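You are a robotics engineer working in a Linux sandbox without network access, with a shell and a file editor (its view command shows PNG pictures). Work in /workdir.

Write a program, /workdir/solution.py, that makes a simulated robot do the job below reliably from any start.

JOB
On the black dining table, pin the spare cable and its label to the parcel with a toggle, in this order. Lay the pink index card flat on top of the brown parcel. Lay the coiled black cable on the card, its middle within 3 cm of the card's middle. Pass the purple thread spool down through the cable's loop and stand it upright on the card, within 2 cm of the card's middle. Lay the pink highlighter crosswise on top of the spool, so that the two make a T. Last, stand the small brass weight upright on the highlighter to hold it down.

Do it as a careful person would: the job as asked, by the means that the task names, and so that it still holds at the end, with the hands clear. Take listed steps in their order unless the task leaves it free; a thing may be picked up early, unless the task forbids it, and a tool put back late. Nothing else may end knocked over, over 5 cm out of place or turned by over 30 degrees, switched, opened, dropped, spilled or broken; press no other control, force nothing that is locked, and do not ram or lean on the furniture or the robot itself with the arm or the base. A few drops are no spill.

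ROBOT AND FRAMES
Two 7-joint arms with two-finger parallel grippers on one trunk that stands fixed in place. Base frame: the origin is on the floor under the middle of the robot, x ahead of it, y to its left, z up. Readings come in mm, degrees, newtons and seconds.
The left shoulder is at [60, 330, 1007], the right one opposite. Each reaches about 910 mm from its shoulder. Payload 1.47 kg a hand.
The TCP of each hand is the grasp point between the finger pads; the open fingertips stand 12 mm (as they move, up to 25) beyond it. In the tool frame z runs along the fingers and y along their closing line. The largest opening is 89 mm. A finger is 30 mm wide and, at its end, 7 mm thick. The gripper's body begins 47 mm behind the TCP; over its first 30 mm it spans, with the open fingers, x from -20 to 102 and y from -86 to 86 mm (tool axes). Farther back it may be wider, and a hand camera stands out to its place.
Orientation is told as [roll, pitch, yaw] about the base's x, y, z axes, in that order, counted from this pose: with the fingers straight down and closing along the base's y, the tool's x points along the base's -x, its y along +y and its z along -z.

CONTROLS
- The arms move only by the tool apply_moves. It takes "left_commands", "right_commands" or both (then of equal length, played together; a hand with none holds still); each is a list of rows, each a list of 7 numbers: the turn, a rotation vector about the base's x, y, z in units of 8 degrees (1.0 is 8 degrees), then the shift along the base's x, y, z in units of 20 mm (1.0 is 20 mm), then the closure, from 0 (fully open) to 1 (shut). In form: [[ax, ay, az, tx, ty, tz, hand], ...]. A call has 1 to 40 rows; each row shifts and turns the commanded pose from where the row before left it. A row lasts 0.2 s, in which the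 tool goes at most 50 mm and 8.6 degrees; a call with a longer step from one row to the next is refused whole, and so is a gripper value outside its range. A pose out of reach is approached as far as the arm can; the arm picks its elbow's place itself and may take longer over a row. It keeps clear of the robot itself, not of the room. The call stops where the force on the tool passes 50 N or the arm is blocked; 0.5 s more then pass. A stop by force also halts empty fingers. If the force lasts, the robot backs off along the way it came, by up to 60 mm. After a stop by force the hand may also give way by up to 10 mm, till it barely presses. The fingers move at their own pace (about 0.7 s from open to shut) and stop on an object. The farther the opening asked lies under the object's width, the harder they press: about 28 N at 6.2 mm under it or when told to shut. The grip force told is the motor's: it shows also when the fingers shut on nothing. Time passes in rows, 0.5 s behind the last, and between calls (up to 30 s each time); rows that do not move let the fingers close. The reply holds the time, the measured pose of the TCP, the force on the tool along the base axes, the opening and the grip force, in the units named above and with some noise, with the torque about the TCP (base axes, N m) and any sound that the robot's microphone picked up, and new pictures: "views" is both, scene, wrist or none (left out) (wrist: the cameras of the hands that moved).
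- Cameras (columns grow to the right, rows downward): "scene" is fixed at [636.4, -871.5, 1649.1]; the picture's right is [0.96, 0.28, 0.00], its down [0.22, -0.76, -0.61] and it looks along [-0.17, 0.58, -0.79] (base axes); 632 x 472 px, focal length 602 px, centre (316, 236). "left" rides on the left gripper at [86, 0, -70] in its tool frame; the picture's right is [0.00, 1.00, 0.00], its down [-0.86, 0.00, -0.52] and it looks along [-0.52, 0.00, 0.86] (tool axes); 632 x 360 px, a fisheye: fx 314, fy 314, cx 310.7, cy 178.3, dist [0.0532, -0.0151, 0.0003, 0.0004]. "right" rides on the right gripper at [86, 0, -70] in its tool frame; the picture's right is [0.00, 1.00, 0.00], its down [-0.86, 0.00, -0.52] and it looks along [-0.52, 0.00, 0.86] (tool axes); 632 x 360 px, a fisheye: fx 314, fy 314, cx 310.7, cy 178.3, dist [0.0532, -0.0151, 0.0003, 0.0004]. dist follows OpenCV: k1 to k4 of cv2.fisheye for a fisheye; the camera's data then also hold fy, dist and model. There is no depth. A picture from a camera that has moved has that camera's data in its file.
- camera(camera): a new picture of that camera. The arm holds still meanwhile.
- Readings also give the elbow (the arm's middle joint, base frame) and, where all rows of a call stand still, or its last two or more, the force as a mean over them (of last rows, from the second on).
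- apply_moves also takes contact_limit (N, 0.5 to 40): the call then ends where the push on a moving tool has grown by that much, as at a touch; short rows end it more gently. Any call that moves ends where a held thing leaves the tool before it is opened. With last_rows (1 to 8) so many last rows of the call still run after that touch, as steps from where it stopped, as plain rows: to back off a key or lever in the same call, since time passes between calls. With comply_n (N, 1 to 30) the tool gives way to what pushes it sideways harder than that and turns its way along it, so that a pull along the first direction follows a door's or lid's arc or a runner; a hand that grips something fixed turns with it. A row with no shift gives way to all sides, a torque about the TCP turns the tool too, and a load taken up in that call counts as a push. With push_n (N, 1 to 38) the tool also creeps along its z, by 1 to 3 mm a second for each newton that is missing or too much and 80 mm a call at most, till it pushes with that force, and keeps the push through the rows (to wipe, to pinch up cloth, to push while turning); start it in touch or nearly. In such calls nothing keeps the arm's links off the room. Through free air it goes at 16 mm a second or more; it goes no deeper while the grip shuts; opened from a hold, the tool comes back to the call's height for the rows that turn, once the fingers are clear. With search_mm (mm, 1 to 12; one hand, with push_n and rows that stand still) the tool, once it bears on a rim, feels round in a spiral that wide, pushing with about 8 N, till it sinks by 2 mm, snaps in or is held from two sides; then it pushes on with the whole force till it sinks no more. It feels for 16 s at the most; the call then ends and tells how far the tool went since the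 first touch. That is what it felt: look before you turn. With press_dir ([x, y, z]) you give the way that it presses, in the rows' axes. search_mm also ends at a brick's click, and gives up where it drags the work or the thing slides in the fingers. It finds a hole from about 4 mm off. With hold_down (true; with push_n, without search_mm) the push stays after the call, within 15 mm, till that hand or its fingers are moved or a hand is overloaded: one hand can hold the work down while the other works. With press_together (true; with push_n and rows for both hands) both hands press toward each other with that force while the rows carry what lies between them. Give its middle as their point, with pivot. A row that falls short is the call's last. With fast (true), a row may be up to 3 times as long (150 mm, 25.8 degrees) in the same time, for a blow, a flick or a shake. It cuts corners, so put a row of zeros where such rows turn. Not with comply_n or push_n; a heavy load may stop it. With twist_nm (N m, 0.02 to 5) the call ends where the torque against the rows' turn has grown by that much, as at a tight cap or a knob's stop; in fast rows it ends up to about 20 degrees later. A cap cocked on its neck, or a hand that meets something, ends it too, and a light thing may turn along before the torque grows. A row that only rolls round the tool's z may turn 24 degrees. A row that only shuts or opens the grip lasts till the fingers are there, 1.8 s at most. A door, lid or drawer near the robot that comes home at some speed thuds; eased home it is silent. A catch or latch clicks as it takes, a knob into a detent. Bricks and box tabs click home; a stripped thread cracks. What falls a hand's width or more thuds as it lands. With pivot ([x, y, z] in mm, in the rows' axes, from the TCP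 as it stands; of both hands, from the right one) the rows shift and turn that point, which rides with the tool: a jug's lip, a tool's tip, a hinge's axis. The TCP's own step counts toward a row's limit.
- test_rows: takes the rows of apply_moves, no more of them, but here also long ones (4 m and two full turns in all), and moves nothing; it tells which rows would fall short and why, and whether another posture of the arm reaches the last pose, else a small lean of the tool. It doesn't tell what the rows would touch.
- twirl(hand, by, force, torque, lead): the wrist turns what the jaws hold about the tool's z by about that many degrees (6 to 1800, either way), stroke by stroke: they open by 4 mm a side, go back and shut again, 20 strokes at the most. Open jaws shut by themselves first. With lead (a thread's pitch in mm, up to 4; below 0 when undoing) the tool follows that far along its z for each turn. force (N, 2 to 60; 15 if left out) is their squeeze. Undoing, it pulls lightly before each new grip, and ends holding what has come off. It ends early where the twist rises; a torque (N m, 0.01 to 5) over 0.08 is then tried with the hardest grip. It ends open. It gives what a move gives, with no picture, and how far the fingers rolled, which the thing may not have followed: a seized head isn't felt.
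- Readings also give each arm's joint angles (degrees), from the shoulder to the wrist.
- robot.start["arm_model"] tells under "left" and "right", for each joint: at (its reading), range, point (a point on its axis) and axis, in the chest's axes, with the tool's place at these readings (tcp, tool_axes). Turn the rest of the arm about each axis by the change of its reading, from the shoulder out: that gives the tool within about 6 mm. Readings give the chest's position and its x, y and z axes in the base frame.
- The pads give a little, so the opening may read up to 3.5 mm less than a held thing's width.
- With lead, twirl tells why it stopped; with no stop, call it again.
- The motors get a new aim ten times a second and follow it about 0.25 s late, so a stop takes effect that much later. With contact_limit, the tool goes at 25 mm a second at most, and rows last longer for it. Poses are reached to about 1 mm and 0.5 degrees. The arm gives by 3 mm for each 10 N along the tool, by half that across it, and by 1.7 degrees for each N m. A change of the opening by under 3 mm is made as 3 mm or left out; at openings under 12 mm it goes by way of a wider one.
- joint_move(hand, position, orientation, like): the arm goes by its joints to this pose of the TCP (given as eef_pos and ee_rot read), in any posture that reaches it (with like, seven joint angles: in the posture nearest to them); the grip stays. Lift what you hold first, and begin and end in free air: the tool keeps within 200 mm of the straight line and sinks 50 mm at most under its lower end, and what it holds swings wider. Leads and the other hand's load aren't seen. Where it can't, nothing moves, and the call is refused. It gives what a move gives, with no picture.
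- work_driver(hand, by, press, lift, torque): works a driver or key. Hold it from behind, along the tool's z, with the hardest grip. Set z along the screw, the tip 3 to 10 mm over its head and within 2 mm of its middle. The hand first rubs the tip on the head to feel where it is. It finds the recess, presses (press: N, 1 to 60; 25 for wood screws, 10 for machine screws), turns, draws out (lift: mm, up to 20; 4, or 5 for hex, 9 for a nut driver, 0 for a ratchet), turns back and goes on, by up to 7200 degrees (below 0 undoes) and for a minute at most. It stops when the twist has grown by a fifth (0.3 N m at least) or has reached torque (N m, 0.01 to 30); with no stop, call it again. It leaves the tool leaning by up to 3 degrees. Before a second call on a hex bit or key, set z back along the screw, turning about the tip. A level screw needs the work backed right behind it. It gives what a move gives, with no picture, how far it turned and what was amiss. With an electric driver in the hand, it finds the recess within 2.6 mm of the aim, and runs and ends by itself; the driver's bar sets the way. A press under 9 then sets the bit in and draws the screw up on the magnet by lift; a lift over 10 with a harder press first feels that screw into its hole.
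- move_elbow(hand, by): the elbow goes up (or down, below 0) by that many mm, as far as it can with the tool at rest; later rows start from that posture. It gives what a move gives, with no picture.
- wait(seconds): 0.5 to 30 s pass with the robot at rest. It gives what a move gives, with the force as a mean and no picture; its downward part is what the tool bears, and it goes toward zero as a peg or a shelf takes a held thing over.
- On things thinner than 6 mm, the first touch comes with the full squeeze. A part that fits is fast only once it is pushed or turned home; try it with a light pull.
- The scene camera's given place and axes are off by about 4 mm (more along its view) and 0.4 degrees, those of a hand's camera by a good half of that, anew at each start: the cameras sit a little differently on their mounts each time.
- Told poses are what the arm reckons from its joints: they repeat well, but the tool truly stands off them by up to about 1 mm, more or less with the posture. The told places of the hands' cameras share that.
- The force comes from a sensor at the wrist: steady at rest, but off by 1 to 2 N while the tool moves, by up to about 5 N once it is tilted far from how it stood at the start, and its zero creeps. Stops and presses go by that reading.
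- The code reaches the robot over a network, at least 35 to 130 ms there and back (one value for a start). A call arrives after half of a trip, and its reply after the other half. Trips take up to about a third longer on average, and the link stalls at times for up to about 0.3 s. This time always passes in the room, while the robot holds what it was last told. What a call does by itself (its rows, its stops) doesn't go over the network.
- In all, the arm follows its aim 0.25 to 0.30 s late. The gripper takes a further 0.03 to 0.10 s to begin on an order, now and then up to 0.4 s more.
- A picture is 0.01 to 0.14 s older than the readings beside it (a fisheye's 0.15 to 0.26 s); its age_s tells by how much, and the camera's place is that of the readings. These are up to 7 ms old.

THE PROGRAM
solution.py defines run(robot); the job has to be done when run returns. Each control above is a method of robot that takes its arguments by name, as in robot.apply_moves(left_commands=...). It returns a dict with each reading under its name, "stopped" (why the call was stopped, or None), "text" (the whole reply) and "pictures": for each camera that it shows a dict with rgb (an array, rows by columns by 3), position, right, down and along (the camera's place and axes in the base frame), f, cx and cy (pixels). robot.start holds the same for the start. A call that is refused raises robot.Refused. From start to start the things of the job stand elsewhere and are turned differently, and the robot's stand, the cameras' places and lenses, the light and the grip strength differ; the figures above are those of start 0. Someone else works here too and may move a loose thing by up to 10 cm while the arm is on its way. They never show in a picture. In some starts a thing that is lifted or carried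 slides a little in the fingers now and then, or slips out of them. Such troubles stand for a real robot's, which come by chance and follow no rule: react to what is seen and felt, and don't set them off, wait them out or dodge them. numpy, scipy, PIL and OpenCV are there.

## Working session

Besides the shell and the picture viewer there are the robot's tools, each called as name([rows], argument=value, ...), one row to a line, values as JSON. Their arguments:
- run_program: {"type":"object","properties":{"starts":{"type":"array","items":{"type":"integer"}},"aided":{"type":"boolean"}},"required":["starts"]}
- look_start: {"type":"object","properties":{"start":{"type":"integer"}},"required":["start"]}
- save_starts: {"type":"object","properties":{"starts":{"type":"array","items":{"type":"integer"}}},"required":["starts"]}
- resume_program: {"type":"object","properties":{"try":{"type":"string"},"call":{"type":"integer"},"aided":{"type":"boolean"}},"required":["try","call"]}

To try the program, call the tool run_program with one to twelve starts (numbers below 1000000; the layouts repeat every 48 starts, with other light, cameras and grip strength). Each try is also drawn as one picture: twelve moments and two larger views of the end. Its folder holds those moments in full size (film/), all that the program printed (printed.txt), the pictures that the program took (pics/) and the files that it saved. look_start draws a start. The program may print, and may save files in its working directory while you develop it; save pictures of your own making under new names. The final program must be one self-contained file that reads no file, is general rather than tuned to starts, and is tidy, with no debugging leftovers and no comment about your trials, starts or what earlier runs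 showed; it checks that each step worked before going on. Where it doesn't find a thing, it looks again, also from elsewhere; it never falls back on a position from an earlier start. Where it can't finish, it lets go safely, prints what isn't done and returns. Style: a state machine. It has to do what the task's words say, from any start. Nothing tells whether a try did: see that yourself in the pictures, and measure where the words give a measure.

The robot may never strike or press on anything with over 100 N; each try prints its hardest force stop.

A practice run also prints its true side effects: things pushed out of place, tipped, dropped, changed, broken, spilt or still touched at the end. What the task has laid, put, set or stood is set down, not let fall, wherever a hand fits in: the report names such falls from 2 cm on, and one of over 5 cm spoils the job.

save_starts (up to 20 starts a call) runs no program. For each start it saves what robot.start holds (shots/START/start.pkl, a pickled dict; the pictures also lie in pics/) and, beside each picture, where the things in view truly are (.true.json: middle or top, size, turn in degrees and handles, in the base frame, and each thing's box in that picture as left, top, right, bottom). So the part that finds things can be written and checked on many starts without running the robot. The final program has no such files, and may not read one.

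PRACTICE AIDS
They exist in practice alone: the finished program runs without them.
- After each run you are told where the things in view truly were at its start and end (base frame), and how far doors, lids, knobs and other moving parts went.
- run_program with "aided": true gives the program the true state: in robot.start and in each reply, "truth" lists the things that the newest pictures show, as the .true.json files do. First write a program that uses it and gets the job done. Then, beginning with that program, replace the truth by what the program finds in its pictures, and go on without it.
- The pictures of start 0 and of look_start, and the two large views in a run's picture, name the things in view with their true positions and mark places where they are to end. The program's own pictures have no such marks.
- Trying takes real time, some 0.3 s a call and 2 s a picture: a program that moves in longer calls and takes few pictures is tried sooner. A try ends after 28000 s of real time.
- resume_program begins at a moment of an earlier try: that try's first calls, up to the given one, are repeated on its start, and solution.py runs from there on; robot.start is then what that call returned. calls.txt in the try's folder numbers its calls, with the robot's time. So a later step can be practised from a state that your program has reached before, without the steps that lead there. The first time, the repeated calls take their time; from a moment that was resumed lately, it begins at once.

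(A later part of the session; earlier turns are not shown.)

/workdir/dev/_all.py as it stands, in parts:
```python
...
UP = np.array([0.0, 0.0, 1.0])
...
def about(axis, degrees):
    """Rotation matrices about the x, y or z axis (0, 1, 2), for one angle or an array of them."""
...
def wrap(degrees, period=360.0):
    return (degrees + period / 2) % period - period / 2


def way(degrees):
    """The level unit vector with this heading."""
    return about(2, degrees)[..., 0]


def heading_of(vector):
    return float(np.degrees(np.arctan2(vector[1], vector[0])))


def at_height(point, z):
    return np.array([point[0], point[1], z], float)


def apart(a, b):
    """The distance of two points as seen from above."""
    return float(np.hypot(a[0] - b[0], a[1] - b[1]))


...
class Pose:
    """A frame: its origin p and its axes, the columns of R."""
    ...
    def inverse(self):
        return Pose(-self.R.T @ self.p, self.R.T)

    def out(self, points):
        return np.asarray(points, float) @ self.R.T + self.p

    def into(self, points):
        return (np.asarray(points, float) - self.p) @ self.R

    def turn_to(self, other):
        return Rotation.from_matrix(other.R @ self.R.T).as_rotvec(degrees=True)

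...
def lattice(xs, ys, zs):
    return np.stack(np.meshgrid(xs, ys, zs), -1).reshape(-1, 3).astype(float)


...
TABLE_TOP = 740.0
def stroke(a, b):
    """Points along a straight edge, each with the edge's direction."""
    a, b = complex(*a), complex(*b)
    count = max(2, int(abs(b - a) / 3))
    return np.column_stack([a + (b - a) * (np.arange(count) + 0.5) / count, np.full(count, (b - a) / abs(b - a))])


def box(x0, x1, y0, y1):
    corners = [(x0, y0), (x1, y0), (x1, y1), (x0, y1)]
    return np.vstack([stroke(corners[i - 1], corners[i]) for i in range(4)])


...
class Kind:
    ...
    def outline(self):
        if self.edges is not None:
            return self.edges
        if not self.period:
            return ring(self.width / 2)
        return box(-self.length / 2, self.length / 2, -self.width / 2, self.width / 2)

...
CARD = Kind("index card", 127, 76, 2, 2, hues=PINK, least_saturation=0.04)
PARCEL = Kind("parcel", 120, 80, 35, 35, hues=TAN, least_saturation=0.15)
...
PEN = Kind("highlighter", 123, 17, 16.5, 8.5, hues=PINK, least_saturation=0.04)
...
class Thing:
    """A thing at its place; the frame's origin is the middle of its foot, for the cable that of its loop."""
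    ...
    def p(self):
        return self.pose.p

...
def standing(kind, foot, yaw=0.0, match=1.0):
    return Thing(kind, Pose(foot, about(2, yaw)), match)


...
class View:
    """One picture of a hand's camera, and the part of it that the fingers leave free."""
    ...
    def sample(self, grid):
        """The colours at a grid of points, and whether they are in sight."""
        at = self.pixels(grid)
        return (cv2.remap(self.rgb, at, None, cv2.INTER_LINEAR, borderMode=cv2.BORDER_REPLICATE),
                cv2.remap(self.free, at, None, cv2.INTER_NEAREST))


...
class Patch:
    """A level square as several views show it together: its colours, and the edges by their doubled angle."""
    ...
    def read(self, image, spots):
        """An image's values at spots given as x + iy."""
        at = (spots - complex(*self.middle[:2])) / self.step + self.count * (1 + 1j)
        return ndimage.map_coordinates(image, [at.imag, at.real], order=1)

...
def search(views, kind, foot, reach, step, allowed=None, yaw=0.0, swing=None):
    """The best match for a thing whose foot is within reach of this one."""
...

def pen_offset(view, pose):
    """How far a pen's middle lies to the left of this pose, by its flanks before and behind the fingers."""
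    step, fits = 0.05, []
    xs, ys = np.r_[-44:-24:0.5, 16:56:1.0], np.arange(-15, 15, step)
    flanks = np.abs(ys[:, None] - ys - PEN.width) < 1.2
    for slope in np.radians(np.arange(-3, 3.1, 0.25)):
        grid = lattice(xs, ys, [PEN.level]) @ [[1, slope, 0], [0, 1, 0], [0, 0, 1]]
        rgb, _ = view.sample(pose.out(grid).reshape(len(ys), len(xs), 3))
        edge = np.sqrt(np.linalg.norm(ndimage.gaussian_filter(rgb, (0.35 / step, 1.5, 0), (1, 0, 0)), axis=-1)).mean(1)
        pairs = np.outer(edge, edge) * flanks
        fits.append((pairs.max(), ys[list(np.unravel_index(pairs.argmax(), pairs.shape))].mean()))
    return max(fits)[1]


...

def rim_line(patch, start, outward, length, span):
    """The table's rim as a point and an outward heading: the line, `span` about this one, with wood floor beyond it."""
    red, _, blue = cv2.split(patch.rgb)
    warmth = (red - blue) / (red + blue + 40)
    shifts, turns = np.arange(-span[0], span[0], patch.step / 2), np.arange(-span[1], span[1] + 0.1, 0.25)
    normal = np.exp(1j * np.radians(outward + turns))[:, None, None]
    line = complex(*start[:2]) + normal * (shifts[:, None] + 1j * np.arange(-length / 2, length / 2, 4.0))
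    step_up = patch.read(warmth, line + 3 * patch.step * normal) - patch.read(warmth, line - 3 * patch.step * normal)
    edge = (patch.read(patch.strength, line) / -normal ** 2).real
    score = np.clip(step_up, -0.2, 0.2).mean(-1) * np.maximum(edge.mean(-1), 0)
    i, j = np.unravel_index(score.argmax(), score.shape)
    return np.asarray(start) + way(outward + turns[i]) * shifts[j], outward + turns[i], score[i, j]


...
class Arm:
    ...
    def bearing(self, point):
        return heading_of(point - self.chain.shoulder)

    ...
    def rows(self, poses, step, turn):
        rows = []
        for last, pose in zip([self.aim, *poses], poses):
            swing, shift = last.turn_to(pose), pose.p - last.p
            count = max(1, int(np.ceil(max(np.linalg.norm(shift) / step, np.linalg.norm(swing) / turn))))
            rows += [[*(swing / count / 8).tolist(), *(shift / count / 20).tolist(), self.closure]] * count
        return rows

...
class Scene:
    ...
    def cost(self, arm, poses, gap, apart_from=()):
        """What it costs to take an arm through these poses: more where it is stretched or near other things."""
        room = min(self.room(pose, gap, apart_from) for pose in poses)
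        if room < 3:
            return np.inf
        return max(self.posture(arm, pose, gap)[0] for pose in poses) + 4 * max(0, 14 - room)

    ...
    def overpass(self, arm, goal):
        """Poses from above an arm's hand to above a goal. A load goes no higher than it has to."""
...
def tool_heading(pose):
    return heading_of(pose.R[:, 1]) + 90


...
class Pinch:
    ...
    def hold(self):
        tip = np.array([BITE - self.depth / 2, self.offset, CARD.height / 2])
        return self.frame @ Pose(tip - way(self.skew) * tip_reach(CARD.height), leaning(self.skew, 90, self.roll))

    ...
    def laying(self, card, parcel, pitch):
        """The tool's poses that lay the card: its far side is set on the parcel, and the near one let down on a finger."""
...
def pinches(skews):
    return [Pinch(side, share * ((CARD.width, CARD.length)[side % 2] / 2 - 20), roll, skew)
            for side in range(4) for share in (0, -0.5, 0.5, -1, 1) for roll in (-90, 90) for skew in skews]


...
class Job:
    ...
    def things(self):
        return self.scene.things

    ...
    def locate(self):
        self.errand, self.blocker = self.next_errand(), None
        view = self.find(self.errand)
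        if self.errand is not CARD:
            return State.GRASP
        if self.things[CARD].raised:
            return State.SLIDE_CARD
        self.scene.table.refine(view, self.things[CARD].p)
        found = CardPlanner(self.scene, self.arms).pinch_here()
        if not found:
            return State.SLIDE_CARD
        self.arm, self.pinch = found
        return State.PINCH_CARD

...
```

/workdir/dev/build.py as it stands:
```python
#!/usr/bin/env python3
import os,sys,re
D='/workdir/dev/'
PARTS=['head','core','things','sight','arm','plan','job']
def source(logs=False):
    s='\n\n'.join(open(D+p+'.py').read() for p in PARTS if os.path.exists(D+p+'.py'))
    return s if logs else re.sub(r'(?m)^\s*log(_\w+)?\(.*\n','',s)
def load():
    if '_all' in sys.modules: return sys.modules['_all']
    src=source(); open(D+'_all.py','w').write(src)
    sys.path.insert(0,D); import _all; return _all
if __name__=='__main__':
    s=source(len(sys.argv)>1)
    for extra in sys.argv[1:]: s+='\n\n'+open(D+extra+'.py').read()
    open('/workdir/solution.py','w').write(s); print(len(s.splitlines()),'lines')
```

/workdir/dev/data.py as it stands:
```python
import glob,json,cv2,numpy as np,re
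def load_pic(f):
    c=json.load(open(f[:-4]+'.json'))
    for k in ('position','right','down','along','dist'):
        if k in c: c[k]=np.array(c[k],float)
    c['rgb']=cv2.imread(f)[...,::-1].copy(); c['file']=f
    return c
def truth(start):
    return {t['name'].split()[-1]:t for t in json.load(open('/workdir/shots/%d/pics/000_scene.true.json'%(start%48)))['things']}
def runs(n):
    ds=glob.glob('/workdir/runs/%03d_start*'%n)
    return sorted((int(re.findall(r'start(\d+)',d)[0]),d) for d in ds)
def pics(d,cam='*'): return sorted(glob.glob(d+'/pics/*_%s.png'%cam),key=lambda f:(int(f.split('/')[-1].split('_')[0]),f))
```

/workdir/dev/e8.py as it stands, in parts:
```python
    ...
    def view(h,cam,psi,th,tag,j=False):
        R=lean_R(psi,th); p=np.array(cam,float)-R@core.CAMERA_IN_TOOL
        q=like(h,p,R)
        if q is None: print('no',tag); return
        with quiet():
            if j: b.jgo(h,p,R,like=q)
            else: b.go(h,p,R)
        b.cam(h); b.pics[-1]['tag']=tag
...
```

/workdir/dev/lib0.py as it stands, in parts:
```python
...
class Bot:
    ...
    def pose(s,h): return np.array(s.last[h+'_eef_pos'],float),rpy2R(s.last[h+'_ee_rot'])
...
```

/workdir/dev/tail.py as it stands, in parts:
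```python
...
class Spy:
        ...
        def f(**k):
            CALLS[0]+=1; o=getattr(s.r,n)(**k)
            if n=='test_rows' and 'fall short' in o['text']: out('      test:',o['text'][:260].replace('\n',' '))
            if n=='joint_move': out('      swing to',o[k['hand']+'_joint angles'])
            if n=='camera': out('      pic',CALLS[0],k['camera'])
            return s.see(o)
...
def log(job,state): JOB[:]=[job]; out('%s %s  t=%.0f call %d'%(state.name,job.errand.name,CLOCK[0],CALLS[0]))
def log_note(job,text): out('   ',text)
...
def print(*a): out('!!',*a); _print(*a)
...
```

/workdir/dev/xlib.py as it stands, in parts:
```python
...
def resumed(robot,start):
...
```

View /workdir/view/a.png

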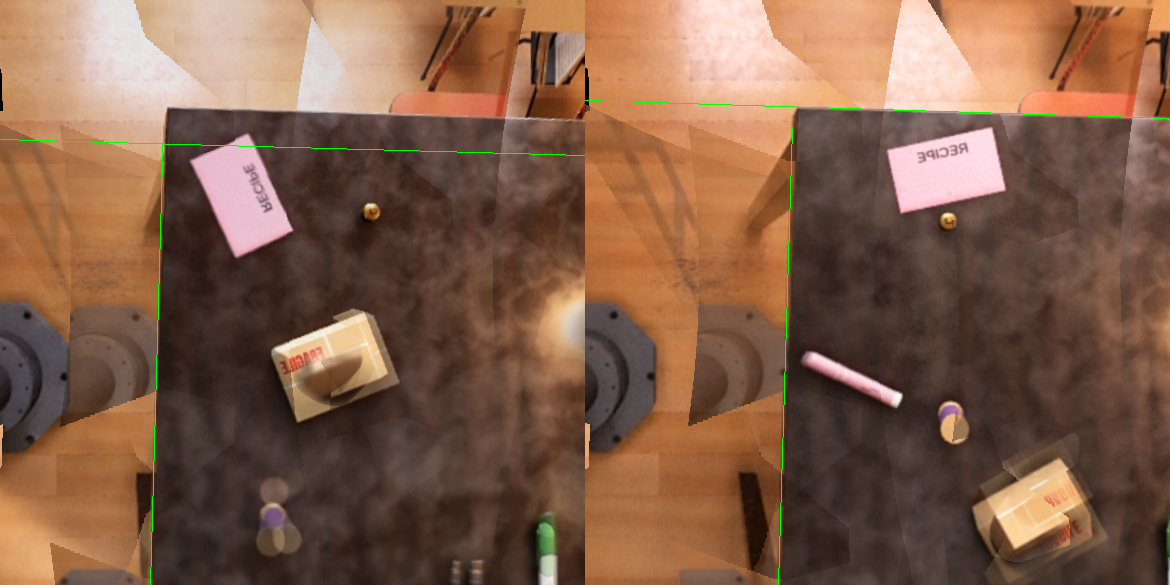

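```bash
cd /workdir/dev; python3 - <<'E'
s=open('sight.py').read()
a=s.index('def rim_line(')
s=s[:a]+'''def rim_scores(patch, rim, shifts, length, cover=None):
    """How much lines along a supposed rim look like the true one: an edge, with the lighter floor beyond it."""
    light = np.log(patch.rgb[..., 0] + 20)
    points = rim.out(lattice(shifts, np.arange(-length / 2, length / 2, 4.0), [0])).reshape(-1, len(shifts), 3)
    line, normal = points[..., 0] + 1j * points[..., 1], complex(*rim.R[:2, 0])
    step_up = patch.read(light, line + 3 * patch.step * normal) - patch.read(light, line - 3 * patch.step * normal)
    edge = (patch.read(patch.strength, line) / -normal ** 2).real
    bare = cover.clearance(points) > 6 if cover else 1
    return (np.clip(step_up, -0.5, 0.5) * bare).mean(0) * np.maximum((edge * bare).mean(0), 0)


class Table:
    """The table's top, by its near, right and left rims; each rim is a frame with x pointing off the table."""
    WIDTH = 893.0

    def __init__(self, views):
        patch, shifts = Patch(views, [420, 0, TABLE_TOP], 750, 2.5), np.arange(-230, 230.1, 1.25)
        guesses = [Pose(patch.middle, about(2, outward)) for outward in np.arange(168, 192, 0.25)]
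        scores = np.array([rim_scores(patch, rim, shifts, 500) for rim in guesses])
        i, j = np.unravel_index(scores.argmax(), scores.shape)
        near = guesses[i] + guesses[i].R[:, 0] * shifts[j]
        right, left = (near @ Pose([-120, side * self.WIDTH / 2, 0], about(2, side * 90)) for side in (1, -1))
        both = ndimage.gaussian_filter1d(rim_scores(patch, right, shifts, 220) + rim_scores(patch, left, -shifts, 220), 1)
        self.rims = [rim + right.R[:, 0] * shifts[both.argmax()] for rim in (near, right, left)]
        self.front = self.rims[0] @ Pose(np.zeros(3), about(2, 180))

    def clearance(self, points):
        """How far points are beyond the rim, below zero over the table."""
        beyond = np.stack([rim.into(points)[..., 0] for rim in self.rims])
        return np.linalg.norm(np.maximum(beyond, 0), axis=0) + np.minimum(beyond.max(0), 0)

    def depth(self, points):
        """How far points are behind the near rim."""
        return self.front.into(points)[..., 0]

    def refine(self, view, card):
        """Measures anew, in a close view, each rim that runs near the card."""
        shifts = np.arange(-14, 14, 0.5)
        for i, rim in enumerate(self.rims):
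            inside, along, _ = rim.into(card.p)
            if -inside < 110:
                rim += rim.R[:, 1] * along
                scores = rim_scores(Patch([view], rim.p, 170, 1.0), rim, shifts, 320, card)
                log_note(None, f"rim {i} {shifts[scores.argmax()]} {scores.max():.2f}")
                if scores.max() > 0.2:
                    self.rims[i] = rim + rim.R[:, 0] * shifts[scores.argmax()]
'''
s=s.replace('''def pen_offset(view, pose):''','''def silhouette(view, thing):
    """A box's kind with the outline that it has in a view from the side."""
    kind, eye = thing.kind, thing.pose.into(view.pose.p)
    top = lattice([-kind.length / 2, kind.length / 2], [-kind.width / 2, kind.width / 2], [0])[:, :2]
    foot = top + (eye[:2] - top) * kind.level / eye[2]
    corners = cv2.convexHull(np.float32([*top, *foot]))[:, 0]
    return replace(kind, edges=np.vstack([stroke(corners[i - 1], corner) for i, corner in enumerate(corners)]))


def pen_offset(view, pose):''')
open('sight.py','w').write(s)
j=open('job.py').read()
j=j.replace("self.scene.table.refine(view, self.things[CARD].p)","self.scene.table.refine(view, self.things[CARD])")
open('job.py','w').write(j)
E
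cat > t_rim.py <<'E'
import sys,time,pickle; sys.path.insert(0,'/workdir/dev')
from data import *; from mont import *; import build; S=build.load()
from _all import *
tabs=pickle.load(open('tables.pkl','rb'))
ims=[]
for d in sys.argv[1:]:
    s=int(re.findall(r'start(\d+)',d)[0]); f=pics(d)[3:]
    views=[View(load_pic(x),89) for x in f[:6]]; T0=Table(views[:2]); T=Table(views)
    P=Patch(views,[600,0,740],650,2.0); sh=np.arange(-20,20,.5)
    print(d[-12:],tabs[s%48],np.round(T.front.p[:2]),np.round(T0.front.p[:2]),round(heading_of(T.front.R[:,0]),2),[(sh[k.argmax()],round(k.max(),2)) for k in (rim_scores(P,r,sh,220) for r in T.rims)])
    P=Patch(views,[600,0,740],650,4); im=P.rgb.astype(np.uint8).copy()
    for r in T.rims:
        q=(r.out([[0,-900,0],[0,900,0]])[:,:2]-P.middle[:2])/P.step+P.count; cv2.line(im,*[tuple(int(a) for a in k) for k in q],(0,255,0),1)
    ims.append(im[...,::-1])
while len(ims)%5: ims.append(ims[0]*0)
cv2.imwrite('/workdir/view/a.png',np.vstack([np.hstack(ims[i:i+5]) for i in range(0,len(ims),5)]))
E
python3 t_rim.py /workdir/runs/020_start* /workdir/runs/017_start* /workdir/runs/011_start* 2>&1 | sed 's/np.float64//g'
cat > t_sil.py <<'E'
import sys; sys.path.insert(0,'/workdir/dev')
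from data import *; import build; S=build.load()
from _all import *
for d in sorted(glob.glob('/workdir/runs/0[12][0-9]_start*')):
    s=int(re.findall(r'start(\d+)',d)[0]); t=truth(s)['parcel']; th=standing(PARCEL,at_height(t['centre'],740),t['yaw'])
    for x in pics(d)[9:]:
        v=View(load_pic(x),2.3)
        if 30<np.degrees(np.arccos(-v.tool.R[2,2]))<60 and abs(v.tool.R[2,0])<0.3 and apart(v.tool.p,th.p)<130:
            r=[]
            for off in (0,60):
                g=Thing(PARCEL,th.pose+way(40)*off); k=silhouette(v,g)
                a=search([v],k,g.p,14 if not off else 110,1.0 if not off else 1.5,yaw=th.yaw,swing=10 if not off else 40); r.append('%.2f %s %.1f'%(a.match,np.round(a.p-th.p,1)[:2],a.yaw-th.yaw))
            a=search([v],k,g.p,14,1.0,yaw=th.yaw,swing=10)
            print(x[14:],r,'absent %.2f'%a.match)
E
python3 t_sil.py
```

```text
s/020_start0 (485, -516) [486. -74.] [484. -75.] 1.75 [((0.5), (6.45)), ((1.0), (11.48)), ((1.0), (6.03))]
s/020_start1 (436, -416) [437.  26.] [431.  24.] 2.0 [((-1.0), (5.08)), ((1.0), (10.78)), ((1.5), (7.04))]
s/020_start6 (436, -466) [438. -26.] [ 409. -183.] 2.0 [((-1.0), (3.33)), ((0.0), (11.13)), ((0.5), (4.75))]
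s/020_start7 (436, -516) [434. -75.] [433. -73.] 1.5 [((0.5), (5.29)), ((0.0), (15.38)), ((2.5), (6.53))]
s/017_start0 (485, -516) [486. -74.] [484. -75.] 1.75 [((0.0), (6.33)), ((1.0), (11.36)), ((1.0), (5.58))]
/017_start13 (387, -516) [386. -74.] [386. -74.] 2.0 [((-0.5), (10.23)), ((0.5), (5.04)), ((0.0), (5.14))]
/017_start31 (387, -466) [388. -26.] [388. -27.] 1.75 [((-0.5), (11.1)), ((1.5), (14.03)), ((3.0), (7.54))]
s/017_start5 (436, -516) [436. -75.] [415. -65.] 1.75 [((-0.5), (4.57)), ((0.0), (13.54)), ((7.0), (5.23))]
Traceback (most recent call last):
  File "/workdir/dev/t_rim.py", line 8, in <module>
    views=[View(load_pic(x),89) for x in f[:6]]; T0=Table(views[:2]); T=Table(views)
           ~~~~^^^^^^^^^^^^^^^^
  File "/workdir/dev/_all.py", line 302, in __init__
    cv2.fillConvexPoly(self.free, cv2.convexHull(self.pixels(self.tool.out(piece))).astype(np.int32), 0)
                                                 ~~~~~~~~~~~^^^^^^^^^^^^^^^^^^^^^^
  File "/workdir/dev/_all.py", line 310, in pixels
    scale = angle * np.polyval([*c["dist"][::-1], 1.0], angle ** 2) / r
                                 ~^^^^^^^^
KeyError: 'dist'
013_start5/pics/107_right.png ['0.88 [ 0.8 -1. ] 0.0', '0.66 [ 2.2 -3. ] 0.9'] absent 0.15
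017_start0/pics/126_right.png ['0.57 [ 2.2 -1.9] -0.4', '0.50 [11.8  6.1] -0.8'] absent 0.06
017_start0/pics/142_right.png ['0.56 [ 2.1 -2. ] -0.8', '0.53 [11.2  5.8] -0.3'] absent 0.06
017_start0/pics/158_right.png ['0.57 [ 2.2 -2. ] -0.4', '0.50 [11.4  6.1] -0.4'] absent 0.06
017_start13/pics/155_right.png ['0.93 [ 1.9 -1.6] 0.1', '0.74 [10.5  3.9] -0.7'] absent 0.14
017_start31/pics/135_right.png ['0.51 [-1.1  1.6] -0.2', '0.40 [10.3 10.2] -0.2'] absent 0.08
017_start5/pics/083_right.png ['0.87 [ 0.8 -0.9] 0.1', '0.72 [6.9 7.1] 0.8'] absent 0.10
020_start0/pics/080_right.png ['0.56 [ 2.2 -1.8] -0.4', '0.52 [11.5  6.5] -0.6'] absent 0.06
020_start0/pics/096_right.png ['0.56 [ 2.3 -1.8] -0.7', '0.54 [11.5  6.2] 0.3'] absent 0.06
020_start0/pics/111_right.png ['0.14 [11.2  6.7] 1.4', '0.44 [51.7 24.1] -22.3'] absent 0.25
020_start0/pics/125_right.png ['0.01 [26.  -6.9] -26.5', '0.58 [98.7 62.7] -26.1'] absent 0.15
020_start1/pics/175_right.png ['0.51 [13.   1.3] -0.3', '0.49 [13.3  1.3] -0.2'] absent 0.10
020_start6/pics/113_right.png ['0.76 [2.7 0.8] -0.2', '0.70 [1.9 1.2] -0.4'] absent 0.19
```

```bash
cd /workdir/dev; sed -i 's/f=pics(d)\[3:\]/f=[x for x in pics(d)[3:] if "scene" not in x]/' t_rim.py; python3 t_rim.py /workdir/runs/020_start[67] /workdir/runs/017_start5 /workdir/runs/011_start* 2>&1 | sed 's/np.float64//g' | tail -n +4; grep -n -B12 -A12 "seen parcel r12" ../runs/020_start1/log.txt | cut -c1-150 | head -60
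```

```text
s/011_start0 (485, -516) [488. -74.] [452. -61.] 2.0 [((-0.5), (5.37)), ((1.5), (8.18)), ((2.0), (4.47))]
/011_start10 (436, -516) [439. -73.] [438. -72.] 2.5 [((0.0), (7.92)), ((0.5), (9.2)), ((2.5), (4.84))]
/011_start13 (387, -516) [388. -74.] [388. -74.] 2.0 [((0.5), (11.15)), ((-0.5), (4.23)), ((0.5), (5.03))]
/011_start15 (240, -366) [238.  79.] [239.  78.] 2.0 [((-0.5), (4.57)), ((0.5), (14.01)), ((3.5), (1.48))]
s/011_start2 (340, -366) [337.  77.] [337.  77.] 2.25 [((0.5), (8.3)), ((0.5), (11.72)), ((6.0), (5.25))]
/011_start24 (387, -466) [386. -27.] [386. -27.] 2.0 [((0.5), (12.36)), ((1.0), (13.99)), ((4.5), (4.9))]
/011_start28 (387, -466) [387. -26.] [387. -26.] 2.5 [((-0.5), (10.43)), ((1.0), (13.7)), ((3.5), (5.47))]
/011_start31 (387, -466) [390. -27.] [390. -28.] 1.75 [((0.0), (12.33)), ((1.0), (12.36)), ((4.5), (7.18))]
/011_start34 (436, -466) [436. -23.] [435. -23.] 2.25 [((0.5), (6.18)), ((1.5), (11.14)), ((1.5), (4.66))]
s/011_start4 (485, -516) [485. -78.] [452. -63.] 2.75 [((-1.0), (5.28)), ((0.0), (8.46)), ((8.0), (3.25))]
/011_start47 (485, -516) [485. -71.] [ 438. -226.] 1.25 [((-0.5), (5.3)), ((1.5), (8.44)), ((1.5), (3.26))]
/011_start57 (485, -416) [487.  28.] [487.  29.] 1.75 [((-0.5), (5.15)), ((-0.5), (12.52)), ((-1.0), (7.53))]
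53-LOCATE index card  t=187 call 128
54-      pic 133 right
55-    seen index card r14 m0.81 [ 673. -386.  740.] -36 err [ 0.8 -1.3] -0.0
56-PINCH_CARD index card  t=191 call 133
57-    right Pinch(side=1, offset=-43.5, roll=-90, skew=0)
58-      swing to [-66.4, 46.3, 37.3, 97.2, 69.9, 73.3, 136.7]
59-      pic 140 right
60-    seen index card r10 m0.63 [ 679. -383.  740.] -37 err [6.5 2.1] -0.6
61-    gap 2.3 None
62-LAY_CARD index card  t=206 call 144
63-      T index card [587.0, 190.0, 821.0] yaw -92.0 tilt 44 [790.0, 852.0]
64-      pic 149 right
65:    seen parcel r12 m0.50 [588. 192. 740.] -88 err [2.3 1. ] 0.2
66-    over 2.9003422400579666 gap 2.3 turn 0 pitch 45
67-      T index card [591.0, 188.0, 776.0] yaw -87.0 tilt 0 [775.0, 777.0]
68-CHECK index card  t=228 call 156
69-      test: right hand would fall short: row 4, 5 (row 4: joint 5, 7 at its end (1 is at the shoulder); short by 9.0 mm and 14.0 degrees; another p
70-      swing to [45.8, 23.4, -1.4, 97.1, 1.0, 34.5, -0.8]
71-      pic 163 right
72-    seen index card r25 m0.69 [591. 186. 775.] -87 err [ 0.5 -1.9] 0.2
73-    done 1 card-parcel 6
74-LOCATE index card  t=237 call 163
75-      pic 167 right
76-    seen cable r14 m0.68 [822.  29. 740.] -90 err [-1.4 -0.8] 0.1
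77-    seen green marker r14 m0.05 [887. 135. 740.] -84 
```

View /workdir/view/a.png

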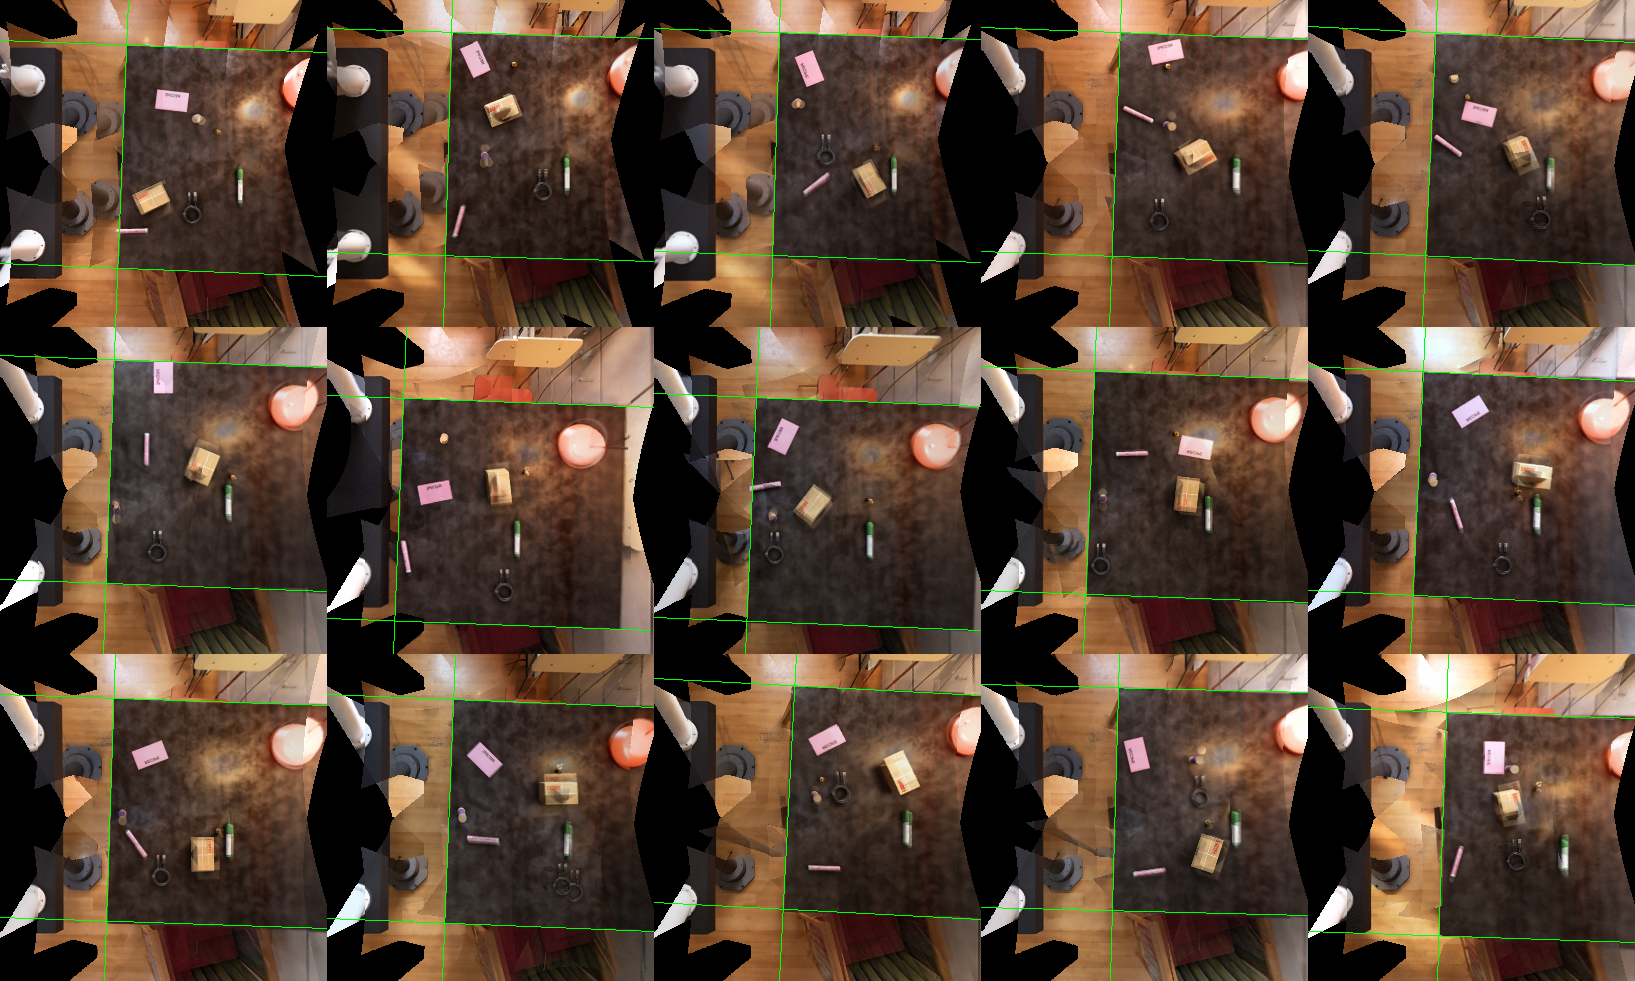

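```bash
cd /workdir/dev; python3 - <<'E'
s=open('sight.py').read()
s=s.replace('''    return replace(kind, edges=np.vstack([stroke(corners[i - 1], corner) for i, corner in enumerate(corners)]))''','''    return replace(kind, edges=np.vstack([kind.outline, *map(stroke, corners, np.roll(corners, 1, 0))]))''')
s=s.replace('''"""A box's kind with the outline that it has in a view from the side."""''','''"""A box's kind with the edges that it shows in a view from the side."""''')
open('sight.py','w').write(s)
E
python3 t_sil.py; python3 - <<'E'
import sys; sys.path.insert(0,'/workdir/dev')
from data import *; import build; S=build.load()
from _all import *
d='/workdir/runs/020_start1'; t=truth(1)['parcel']; th=standing(PARCEL,at_height(t['centre'],740),t['yaw'])
v=View(load_pic(d+'/pics/175_right.png'),2.3); P=Patch([v],th.p+UP*35,110,.5); im=P.rgb.astype(np.uint8).copy()
k=silhouette(v,th)
for z in k.outline[:,0]:
    q=(th.pose.out([z.real,z.imag,0])[:2]-P.middle[:2])/P.step+P.count; cv2.circle(im,(int(q[0]),int(q[1])),1,(0,255,0),-1)
cv2.imwrite('/workdir/view/a.png',im[...,::-1])
E
```

```text
013_start5/pics/107_right.png ['0.75 [ 1.3 -1.7] 0.4', '0.66 [ 1.7 -2.8] 0.5'] absent 0.14
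017_start0/pics/126_right.png ['0.44 [ 2.3 -1.9] -1.0', '0.34 [11.8  6.1] -0.8'] absent 0.05
017_start0/pics/142_right.png ['0.44 [ 2.1 -2.1] -0.8', '0.36 [11.3  5.8] -0.4'] absent 0.04
017_start0/pics/158_right.png ['0.44 [ 2.4 -2.2] -1.2', '0.34 [10.9  4.3] -0.2'] absent 0.04
017_start13/pics/155_right.png ['0.82 [ 2.  -1.4] -0.0', '0.70 [ 2.1 -0.4] -0.5'] absent 0.05
017_start31/pics/135_right.png ['0.49 [-1.4  1.6] -0.2', '0.35 [-1.5  1.1] 1.0'] absent 0.15
017_start5/pics/083_right.png ['0.74 [ 1.  -1.2] -0.0', '0.65 [ 1.7 -2.3] 0.2'] absent 0.12
020_start0/pics/080_right.png ['0.43 [ 2.2 -2. ] -0.9', '0.35 [13.2  7.6] -0.8'] absent 0.04
020_start0/pics/096_right.png ['0.43 [ 2.3 -1.9] -0.9', '0.37 [11.5  6.3] 0.3'] absent 0.05
020_start0/pics/111_right.png ['0.13 [14.1  1.9] 4.7', '0.43 [47.9 29. ] -22.4'] absent 0.19
020_start0/pics/125_right.png ['0.01 [20.9  0.6] -26.5', '0.47 [98.7 62.8] -26.0'] absent 0.15
020_start1/pics/175_right.png ['0.49 [-0.7  0.8] 0.0', '0.45 [-0.2  0.8] 0.5'] absent 0.08
020_start6/pics/113_right.png ['0.80 [2.9 0.8] -0.3', '0.78 [2.4 1. ] -0.4'] absent 0.17
```

View /workdir/view/a.png

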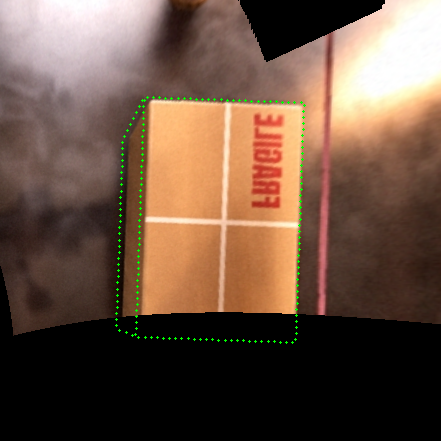

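```bash
cd /workdir/runs; grep -v "pic \|^ *seen\|^ *done" 020_start1/log.txt | cut -c1-170 | sed -n 5,200p; echo ====; grep -v "pic \|^ *seen\|^ *done" 020_start6/log.txt | cut -c1-170 | grep -A30 "^BALANCE"; grep -B6 -A6 "no way" 020_start6/log.txt | cut -c1-200
```

```text
LOCATE index card  t=58 call 28
SLIDE_CARD index card  t=63 call 32
    slide from [ 651. -188.  740.] -38 to [ 671. -389.  740.] -38 over -0.6 lean 8 h 4 right
      T index card [670.0, -366.0, 741.0] yaw -36.0 tilt 0 [740.0, 742.0]
      stop: stopped in row 3 (right hand): the held thing left the tool; the commanded pose is now the measured one
!! index card: the right arm was stopped: stopped in row 3 (right hand): the held thing left the tool; the commanded pose is now the measured one
RECOVER index card  t=95 call 47
CHECK index card  t=98 call 49
LOCATE index card  t=98 call 49
SLIDE_CARD index card  t=170 call 116
    slide from [ 670. -368.  740.] -36 to [ 671. -389.  740.] -36 over -0.1 lean 8 h -5 right
      T index card [673.0, -384.0, 741.0] yaw -36.0 tilt 0 [740.0, 742.0]
LOCATE index card  t=187 call 128
PINCH_CARD index card  t=191 call 133
    right Pinch(side=1, offset=-43.5, roll=-90, skew=0)
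      swing to [-66.4, 46.3, 37.3, 97.2, 69.9, 73.3, 136.7]
    gap 2.3 None
LAY_CARD index card  t=206 call 144
      T index card [587.0, 190.0, 821.0] yaw -92.0 tilt 44 [790.0, 852.0]
    over 2.9003422400579666 gap 2.3 turn 0 pitch 45
      T index card [591.0, 188.0, 776.0] yaw -87.0 tilt 0 [775.0, 777.0]
CHECK index card  t=228 call 156
      test: right hand would fall short: row 4, 5 (row 4: joint 5, 7 at its end (1 is at the shoulder); short by 9.0 mm and 14.0 degrees; another posture of the arm reach
      swing to [45.8, 23.4, -1.4, 97.1, 1.0, 34.5, -0.8]
LOCATE index card  t=237 call 163
GRASP cable  t=240 call 167
      T coiled cable [821.0, 8.0, 747.0] yaw -89.0 tilt 0 [740.0, 754.0]
    gap 11.5 err [-0.3 -0.4  0.5] lean 42 heading -15 left to [591. 192. 777.]
SET_DOWN cable  t=260 call 179
      stop: stopped in row 6 (left hand): the held thing left the tool; the commanded pose is now the measured one
!! cable: the left arm was stopped: stopped in row 6 (left hand): the held thing left the tool; the commanded pose is now the measured one
RECOVER cable  t=263 call 182
CHECK cable  t=268 call 185
    follow 0.89 [0.3 2.8 0. ] 0.1
LOCATE cable  t=274 call 193
GRASP cable  t=278 call 197
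      T coiled cable [767.0, 64.0, 747.0] yaw -78.0 tilt 0 [740.0, 755.0]
    gap 14.0 err [ 0.3 -0.5  0.3] lean 31 heading -20 left to [590. 195. 777.]
SET_DOWN cable  t=288 call 207
    held off [ 2.1 -1.5  0.6] tilt 0
    follow 0.51 [-0.5 -0.5  0. ] 0.1
    in hand 0.46 [-0.15 -0.56  0.  ] 2.6 gap 14.0
    over 0.20850361802149564 err [ 0.04 -0.4   0.21]
CHECK cable  t=304 call 219
    follow 0.76 [0.3 0.6 0. ] -0.0
LOCATE cable  t=307 call 223
GRASP spool  t=310 call 227
    gap 30.1 err [-0.3 -0.5  0.2] lean 31 heading -30 left to [591. 193. 777.]
SET_DOWN spool  t=322 call 237
    held off [ 0.4  0.1 -0. ] tilt 1
    follow 0.56 [-0.3 -0.2  0. ] 0.2
    in hand 0.78 [-0.25  0.97  0.  ] 0.0 gap 29.2
    over 0.42712207688009585 err [0.08 0.45 0.43]
CHECK spool  t=341 call 250
    follow 0.75 [0.6 0.1 0. ] -0.1
LOCATE spool  t=344 call 254
GRASP highlighter  t=347 call 258
    gap 15.7 err [-0.2  0.2 -1. ] lean 31 heading 262 left to [591. 193. 817.]
SET_DOWN highlighter  t=360 call 268
    held off [ 6.1 -0.5  0.4] tilt 0
    follow 0.45 [-0.4 -0.1  0. ] 0.1
    over -0.40001212827905874 err [-0.49 -0.38 -0.4 ]
    camera error -0.60
CHECK highlighter  t=378 call 282
    follow 0.61 [ 0.1 -0.4  0. ] -0.1
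LOCATE highlighter  t=381 call 286
GRASP weight  t=385 call 290
    gap 19.3 err [0.1 0.7 0.2] lean 31 heading -30 left to [593. 192. 834.]
SET_DOWN weight  t=395 call 299
    held off [-0.3  0.1 -0.6] tilt 1
    follow 0.50 [-0.3 -0.2  0. ] 0.2
    over -0.5999982169244049 err [ 0.51  0.01 -0.6 ]
BALANCE weight  t=408 call 308
    miss 0.48 true 0.3
    hop 0.48 -> 0.35 aim-pose 0.18
    hop 0.35 -> -0.06 aim-pose 0.07
    miss -0.47 true -0.7
    hop -0.47 -> -0.16 aim-pose 0.02
    hop -0.16 -> -0.21 aim-pose -0.19
    hop -0.21 -> 0.28 aim-pose 0.08
    hop 0.28 -> 0.01 aim-pose 0.10
    miss 0.28 true 0.3
    same 0.90 0.89
CHECK weight  t=437 call 335
    follow 0.59 [ 0.8 -0.   0. ] -0.2
RETREAT weight  t=439 call 339
!! All five things are in place.
end t=444 calls 343 cpu 38
====
BALANCE weight  t=323 call 224
    miss -0.00 true -0.7
    same 0.87 0.87
CHECK weight  t=332 call 233
    follow 0.64 [-0.4 -0.1  0. ] -0.0
RETREAT weight  t=336 call 238
!! All five things are in place.
end t=342 calls 242 cpu 29
      swing to [-53.2, -11.8, -13.8, 168.5, 89.8, 87.3, 113.0]
      pic 74 right
    seen index card r10 m0.89 [ 482. -405.  740.] 14 err [1.5 0.5] 0.1
    gap 2.4 None
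LAY_CARD index card  t=132 call 78
      test: right hand would fall short: row 4, 5, 6, 7, 8, 9, 10, 11, 12, 13, 14 (row 4: joint 5 at its end (1 is at the shoulder); short by 83.0 mm and 8.0 degrees; another posture of the arm reache
!! index card: the right arm was stopped: it finds no way
RECOVER index card  t=134 call 83
LAY_CARD index card  t=137 call 85
      test: right hand would fall short: row 6, 7, 8, 9, 10, 11, 12, 13, 14 (row 6: joint 2, 5 at its end (1 is at the shoulder); short by 83.0 mm and 8.0 degrees; another posture of the arm reaches t
      swing to [55.7, 26.6, 8.0, 77.4, -50.9, 71.8, 9.3]
      T index card [548.0, 150.0, 1016.0] yaw 154.0 tilt 45 [971.0, 1062.0]
      pic 93 right
```

```bash
cd /workdir; grep -h "seen highlighter" runs/020*/log.txt runs/017*/log.txt | grep err | awk '{print $3,$4,$(NF-4),$(NF-3),$(NF-2),$(NF-1),$NF}' | tr '\n' ';' | cut -c1-1500; echo; grep PINCH -A2 runs/020_start6/log.txt | cut -c1-120; python3 -c "
import pickle;s=pickle.load(open('shots/0/start.pkl','rb'));print(s['arm_model']['right']['range'])"
cat > dev/x2.py <<'E'
def run(robot):
    job=resumed(robot,6); arm=job.arms[1]; r=job.robot; arm.closure=1.0
    card=job.things.pop(CARD); parcel=job.things[PARCEL]
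    pinch=min(pinches((0,-8,8,-16,16)),key=lambda p:np.linalg.norm((card.pose@p.hold).p-arm.pose.p)+np.linalg.norm((card.pose@p.hold).turn_to(arm.pose)))
    flip=card.pose@Pose(np.zeros(3),about(2,180))
    out(pinch,card.p,arm.pose.p); arm.load=Thing(CARD,pinch.hold.inverse())
    for turn,pitch in itertools.product(range(0,360,30),(45,36)):
        c=parcel.pose@Pose(UP*35,about(2,turn)); aside=wrap(parcel.yaw+turn+90*pinch.side-arm.bearing(parcel.p))
        if abs(aside)>100: continue
        path=pinch.laying(c,parcel,pitch); cost=job.scene.cost(arm,[path[0]+UP*22,path[-1]],26,[CARD,PARCEL])
        g=path[0]+UP*44; route=job.scene.overpass(arm,g)
        t=lambda ps: 'fall short' not in r.r.test_rows(right_commands=arm.rows(ps,200,30))['text']
        h=tool_heading(arm.pose)
        mid=Pose(arm.pose.p+UP*90,Rotation.from_rotvec(np.cross(UP,arm.pose.R[:,2])*pitch,degrees=True).as_matrix()@arm.pose.R)
        out(turn,pitch,'aside %.0f cost %.0f'%(aside,cost),t([*route[::3],g,*path]),t([mid,g,*path]),t([mid+arm.pose.R[:,2]*80,g,*path]))
E
python3 dev/build.py tail xlib x2
```

```text
r14 m0.86 err [ 0. -0.6] -0.2;r14 m0.88 82 err [0.1 2.4] 0.0;r10 m0.86 err [0.4 6. ] 0.0;r25 m0.70 err [-1.5 -0. ] 0.0;r14 m0.62 166 err [-0.8 -0.5] 0.1;r14 m0.85 err [ 0. -2.9] 0.7;r14 m0.85 -2 err [4.8 0.3] 0.3;r10 m0.81 err [ 5.3 -1.9] 0.5;r25 m0.78 44 err [2.8 0.8] 0.2;r14 m0.72 44 err [3.5 1.3] 0.1;r14 m0.85 err [ 1.9 -1.9] 0.0;r14 m0.85 25 err [1.7 0.2] 0.1;r10 m0.83 25 err [2.9 1.2] 0.2;r25 m0.64 22 err [1.3 1.3] 0.7;r25 m0.58 22 err [5.6 2.8] 0.9;r25 m0.65 err [1.3 1. ] 0.8;r25 m0.59 22 err [1.6 1.2] 0.6;r25 m0.60 err [1.8 1. ] 0.7;r25 m0.61 22 err [5.5 2.6] 1.0;r25 m0.61 22 err [5.6 2.6] 0.8;r14 m0.88 err [ 1.9 -4.5] -0.0;r14 m0.87 [ 2.2 -5. ] -0.0;r14 m0.88 err [ 4.5 -8.5]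 -0.1;r14 m0.90 err [ 1.5 -1.9] -0.1;r10 m0.84 err [ 0.2 -2.4] 0.1;r25 m0.55 -162 err [-0.7 -0.2] -0.5;r14 m0.48 -161 err [-0.6 -0.4] -0.3;r14 m0.88 err [ 1.2 -3.6] 0.1;r14 m0.90 err [ 1.7 -2.9] 0.0;r10 m0.78 54 err [2.8 2.4] -0.1;r25 m0.69 err [-0.2 0. ] -0.6;r14 m0.62 34 err [-0.4 0.9] -0.0;r14 m0.86 -38 err [0.3 0.7] 0.0;r14 m0.85 -38 err [-1.3 0.7] -0.4;r10 m0.84 -38 err [-4.3 2.6] -0.4;r25 m0.75 -19 err [-0.2 0.6] -0.5;r14 m0.66 -19 err [-1.1 0.6] -0.5;

PINCH_CARD index card  t=116 call 67
    right Pinch(side=0, offset=0.0, roll=-90, skew=8)
      swing to [-53.2, -11.8, -13.8, 168.5, 89.8, 87.3, 113.0]
[[-175.0, 175.0], [-116.0, 118.0], [-175.0, 175.0], [-3.0, 181.0], [-175.0, 175.0], [-95.0, 178.0], [-175.0, 175.0]]
1706 lines
```

resume_program(try="runs/020_start6", call=78, aided=true)

```text
start 6: the program ran to its end; ended at 135 s after 43 calls; force stops 0; side effects: card is still touched; picture: runs/022_start6/film.png
truly, at the start (base frame, mm): index card middle [631.0, -249.0, 741.0], turned -173.0 degrees; small parcel middle [551.0, 147.0, 757.0], turned 155.0 degrees; coiled cable middle [713.0, 186.0, 747.0], turned -90.0 degrees; thread spool middle [734.0, -179.0, 760.0], turned -47.0 degrees; highlighter middle [472.0, 271.0, 748.0], turned 178.0 degrees; brass weight middle [811.0, -127.0, 753.0], turned -8.0 degrees
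truly, at the end (base frame, mm): index card middle [481.0, -406.0, 772.0], turned -166.0 degrees; small parcel middle [551.0, 147.0, 757.0], turned 155.0 degrees; coiled cable middle [713.0, 186.0, 747.0], turned -90.0 degrees; thread spool middle [734.0, -179.0, 760.0], turned -47.0 degrees; highlighter middle [472.0, 271.0, 748.0], turned 178.0 degrees; brass weight middle [811.0, -127.0, 753.0], turned -8.0 degrees
```

```bash
cd /workdir; cut -c1-150 runs/022_start6/log.txt
```

```text
      pic 1 scene
      T index card [481.0, -406.0, 772.0] yaw -166.0 tilt 1 [770.0, 774.0]
Pinch(side=2, offset=0.0, roll=-90, skew=8) [ 481. -406.  770.] [ 414.6 -430.   770.9]
0 45 aside -69 cost 27 False False False
0 36 aside -69 cost 30 False False False
30 45 aside -39 cost 26 False True True
30 36 aside -39 cost 31 False True True
60 45 aside -9 cost 17 True True True
60 36 aside -9 cost 19 True True True
90 45 aside 21 cost 32 True True True
90 36 aside 21 cost 33 True True True
120 45 aside 51 cost 39 True True True
120 36 aside 51 cost 39 True True True
150 45 aside 81 cost inf False False False
150 36 aside 81 cost inf False False False
330 45 aside -99 cost inf False False False
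330 36 aside -99 cost inf False False False
```

```bash
cd /workdir/dev; cat > t_pen2.py <<'E'
import sys; sys.path.insert(0,'/workdir/dev')
from data import *; from mont import *; import build; S=build.load()
from _all import *
def variant(L,n,w=8.5): return replace(PEN,length=L,edges=np.vstack([box(-L/2,L/2,-8.5,8.5)]+[stroke((x,-w),(x,w)) for x in (-L/2,L/2)]*n))
V={'old':PEN,'123x3':variant(123,3),'123x6':variant(123,6,6),'121x4':variant(121,4,6),'125x4':variant(125,4,6)}
E={k:[] for k in V}; ims=[]
for d in sorted(glob.glob('/workdir/runs/0[12][0-9]_start*')):
    s=int(re.findall(r'start(\d+)',d)[0]); t=truth(s)['highlighter']; th=standing(PEN,at_height(t['centre'],740),t['yaw'])
    for x in pics(d)[9:]:
        if 'scene' in x: continue
        v=View(load_pic(x),40)
        if np.linalg.norm(v.pose.p-th.p)<270 and apart(v.pose.p,th.p)<120:
            r={k:search([v],kk,th.p+[2,2,0],14,1.0,yaw=th.yaw,swing=10) for k,kk in V.items()}
            if r['old'].match>0.75:
                for k in V: E[k].append((th.pose.into(r[k].p)[0],r[k].match))
                if len(ims)<12 and len(E['old'])%2:
                    g=th.pose.out(lattice(np.arange(-80,80,.4),np.arange(-20,20,.4),[8.5])).reshape(100,400,3); im=v.sample(g)[0].astype(np.uint8)[...,::-1].copy()
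                    for xx in (-61.5,61.5): cv2.line(im,(int((xx+80)/.4),0),(int((xx+80)/.4),20),(0,255,0))
                    ims.append(im)
for k in V: e=np.array(E[k]); print(k,len(e),np.round(e[:,0]).astype(int).tolist(),'sd %.1f'%e[:,0].std(),'m %.2f'%e[:,1].min())
ims=ims[:len(ims)//3*3]; cv2.imwrite('/workdir/view/a.png',np.vstack([np.hstack(ims[i:i+3]) for i in range(0,len(ims),3)]))
E
python3 t_pen2.py
```

```text
old 28 [-3, 0, -3, -5, -3, 0, 0, -1, 0, 0, 0, 6, 4, -1, -1, -5, -2, -3, 1, -3, 0, 3, -2, -5, -2, -6, -5, -5] sd 2.8 m 0.78
123x3 28 [-3, 0, -3, -5, -3, 0, 0, -2, 0, 0, 0, 6, 5, -1, -2, -5, -5, -3, 0, 2, 0, 4, -2, -5, -3, -6, -5, -5] sd 3.1 m 0.62
123x6 28 [-3, 0, -3, -5, -4, 0, 1, 2, 0, -1, 0, 6, 5, -1, -2, -5, -1, -3, 1, 2, 0, 4, -2, -5, -2, -6, -5, -6] sd 3.0 m 0.58
121x4 28 [-4, 1, 5, -8, -5, -2, 2, -3, -2, -2, 1, 7, 5, 0, 4, 2, 0, 4, -1, 3, -2, 5, 3, 2, -3, 0, -6, -7] sd 3.8 m 0.62
125x4 28 [-1, -1, -2, -6, -3, 0, -1, 0, 0, 0, -2, 4, 4, -2, 0, -4, -3, -2, 2, -4, 1, 3, -1, -5, -1, -5, -4, -4] sd 2.6 m 0.66
```

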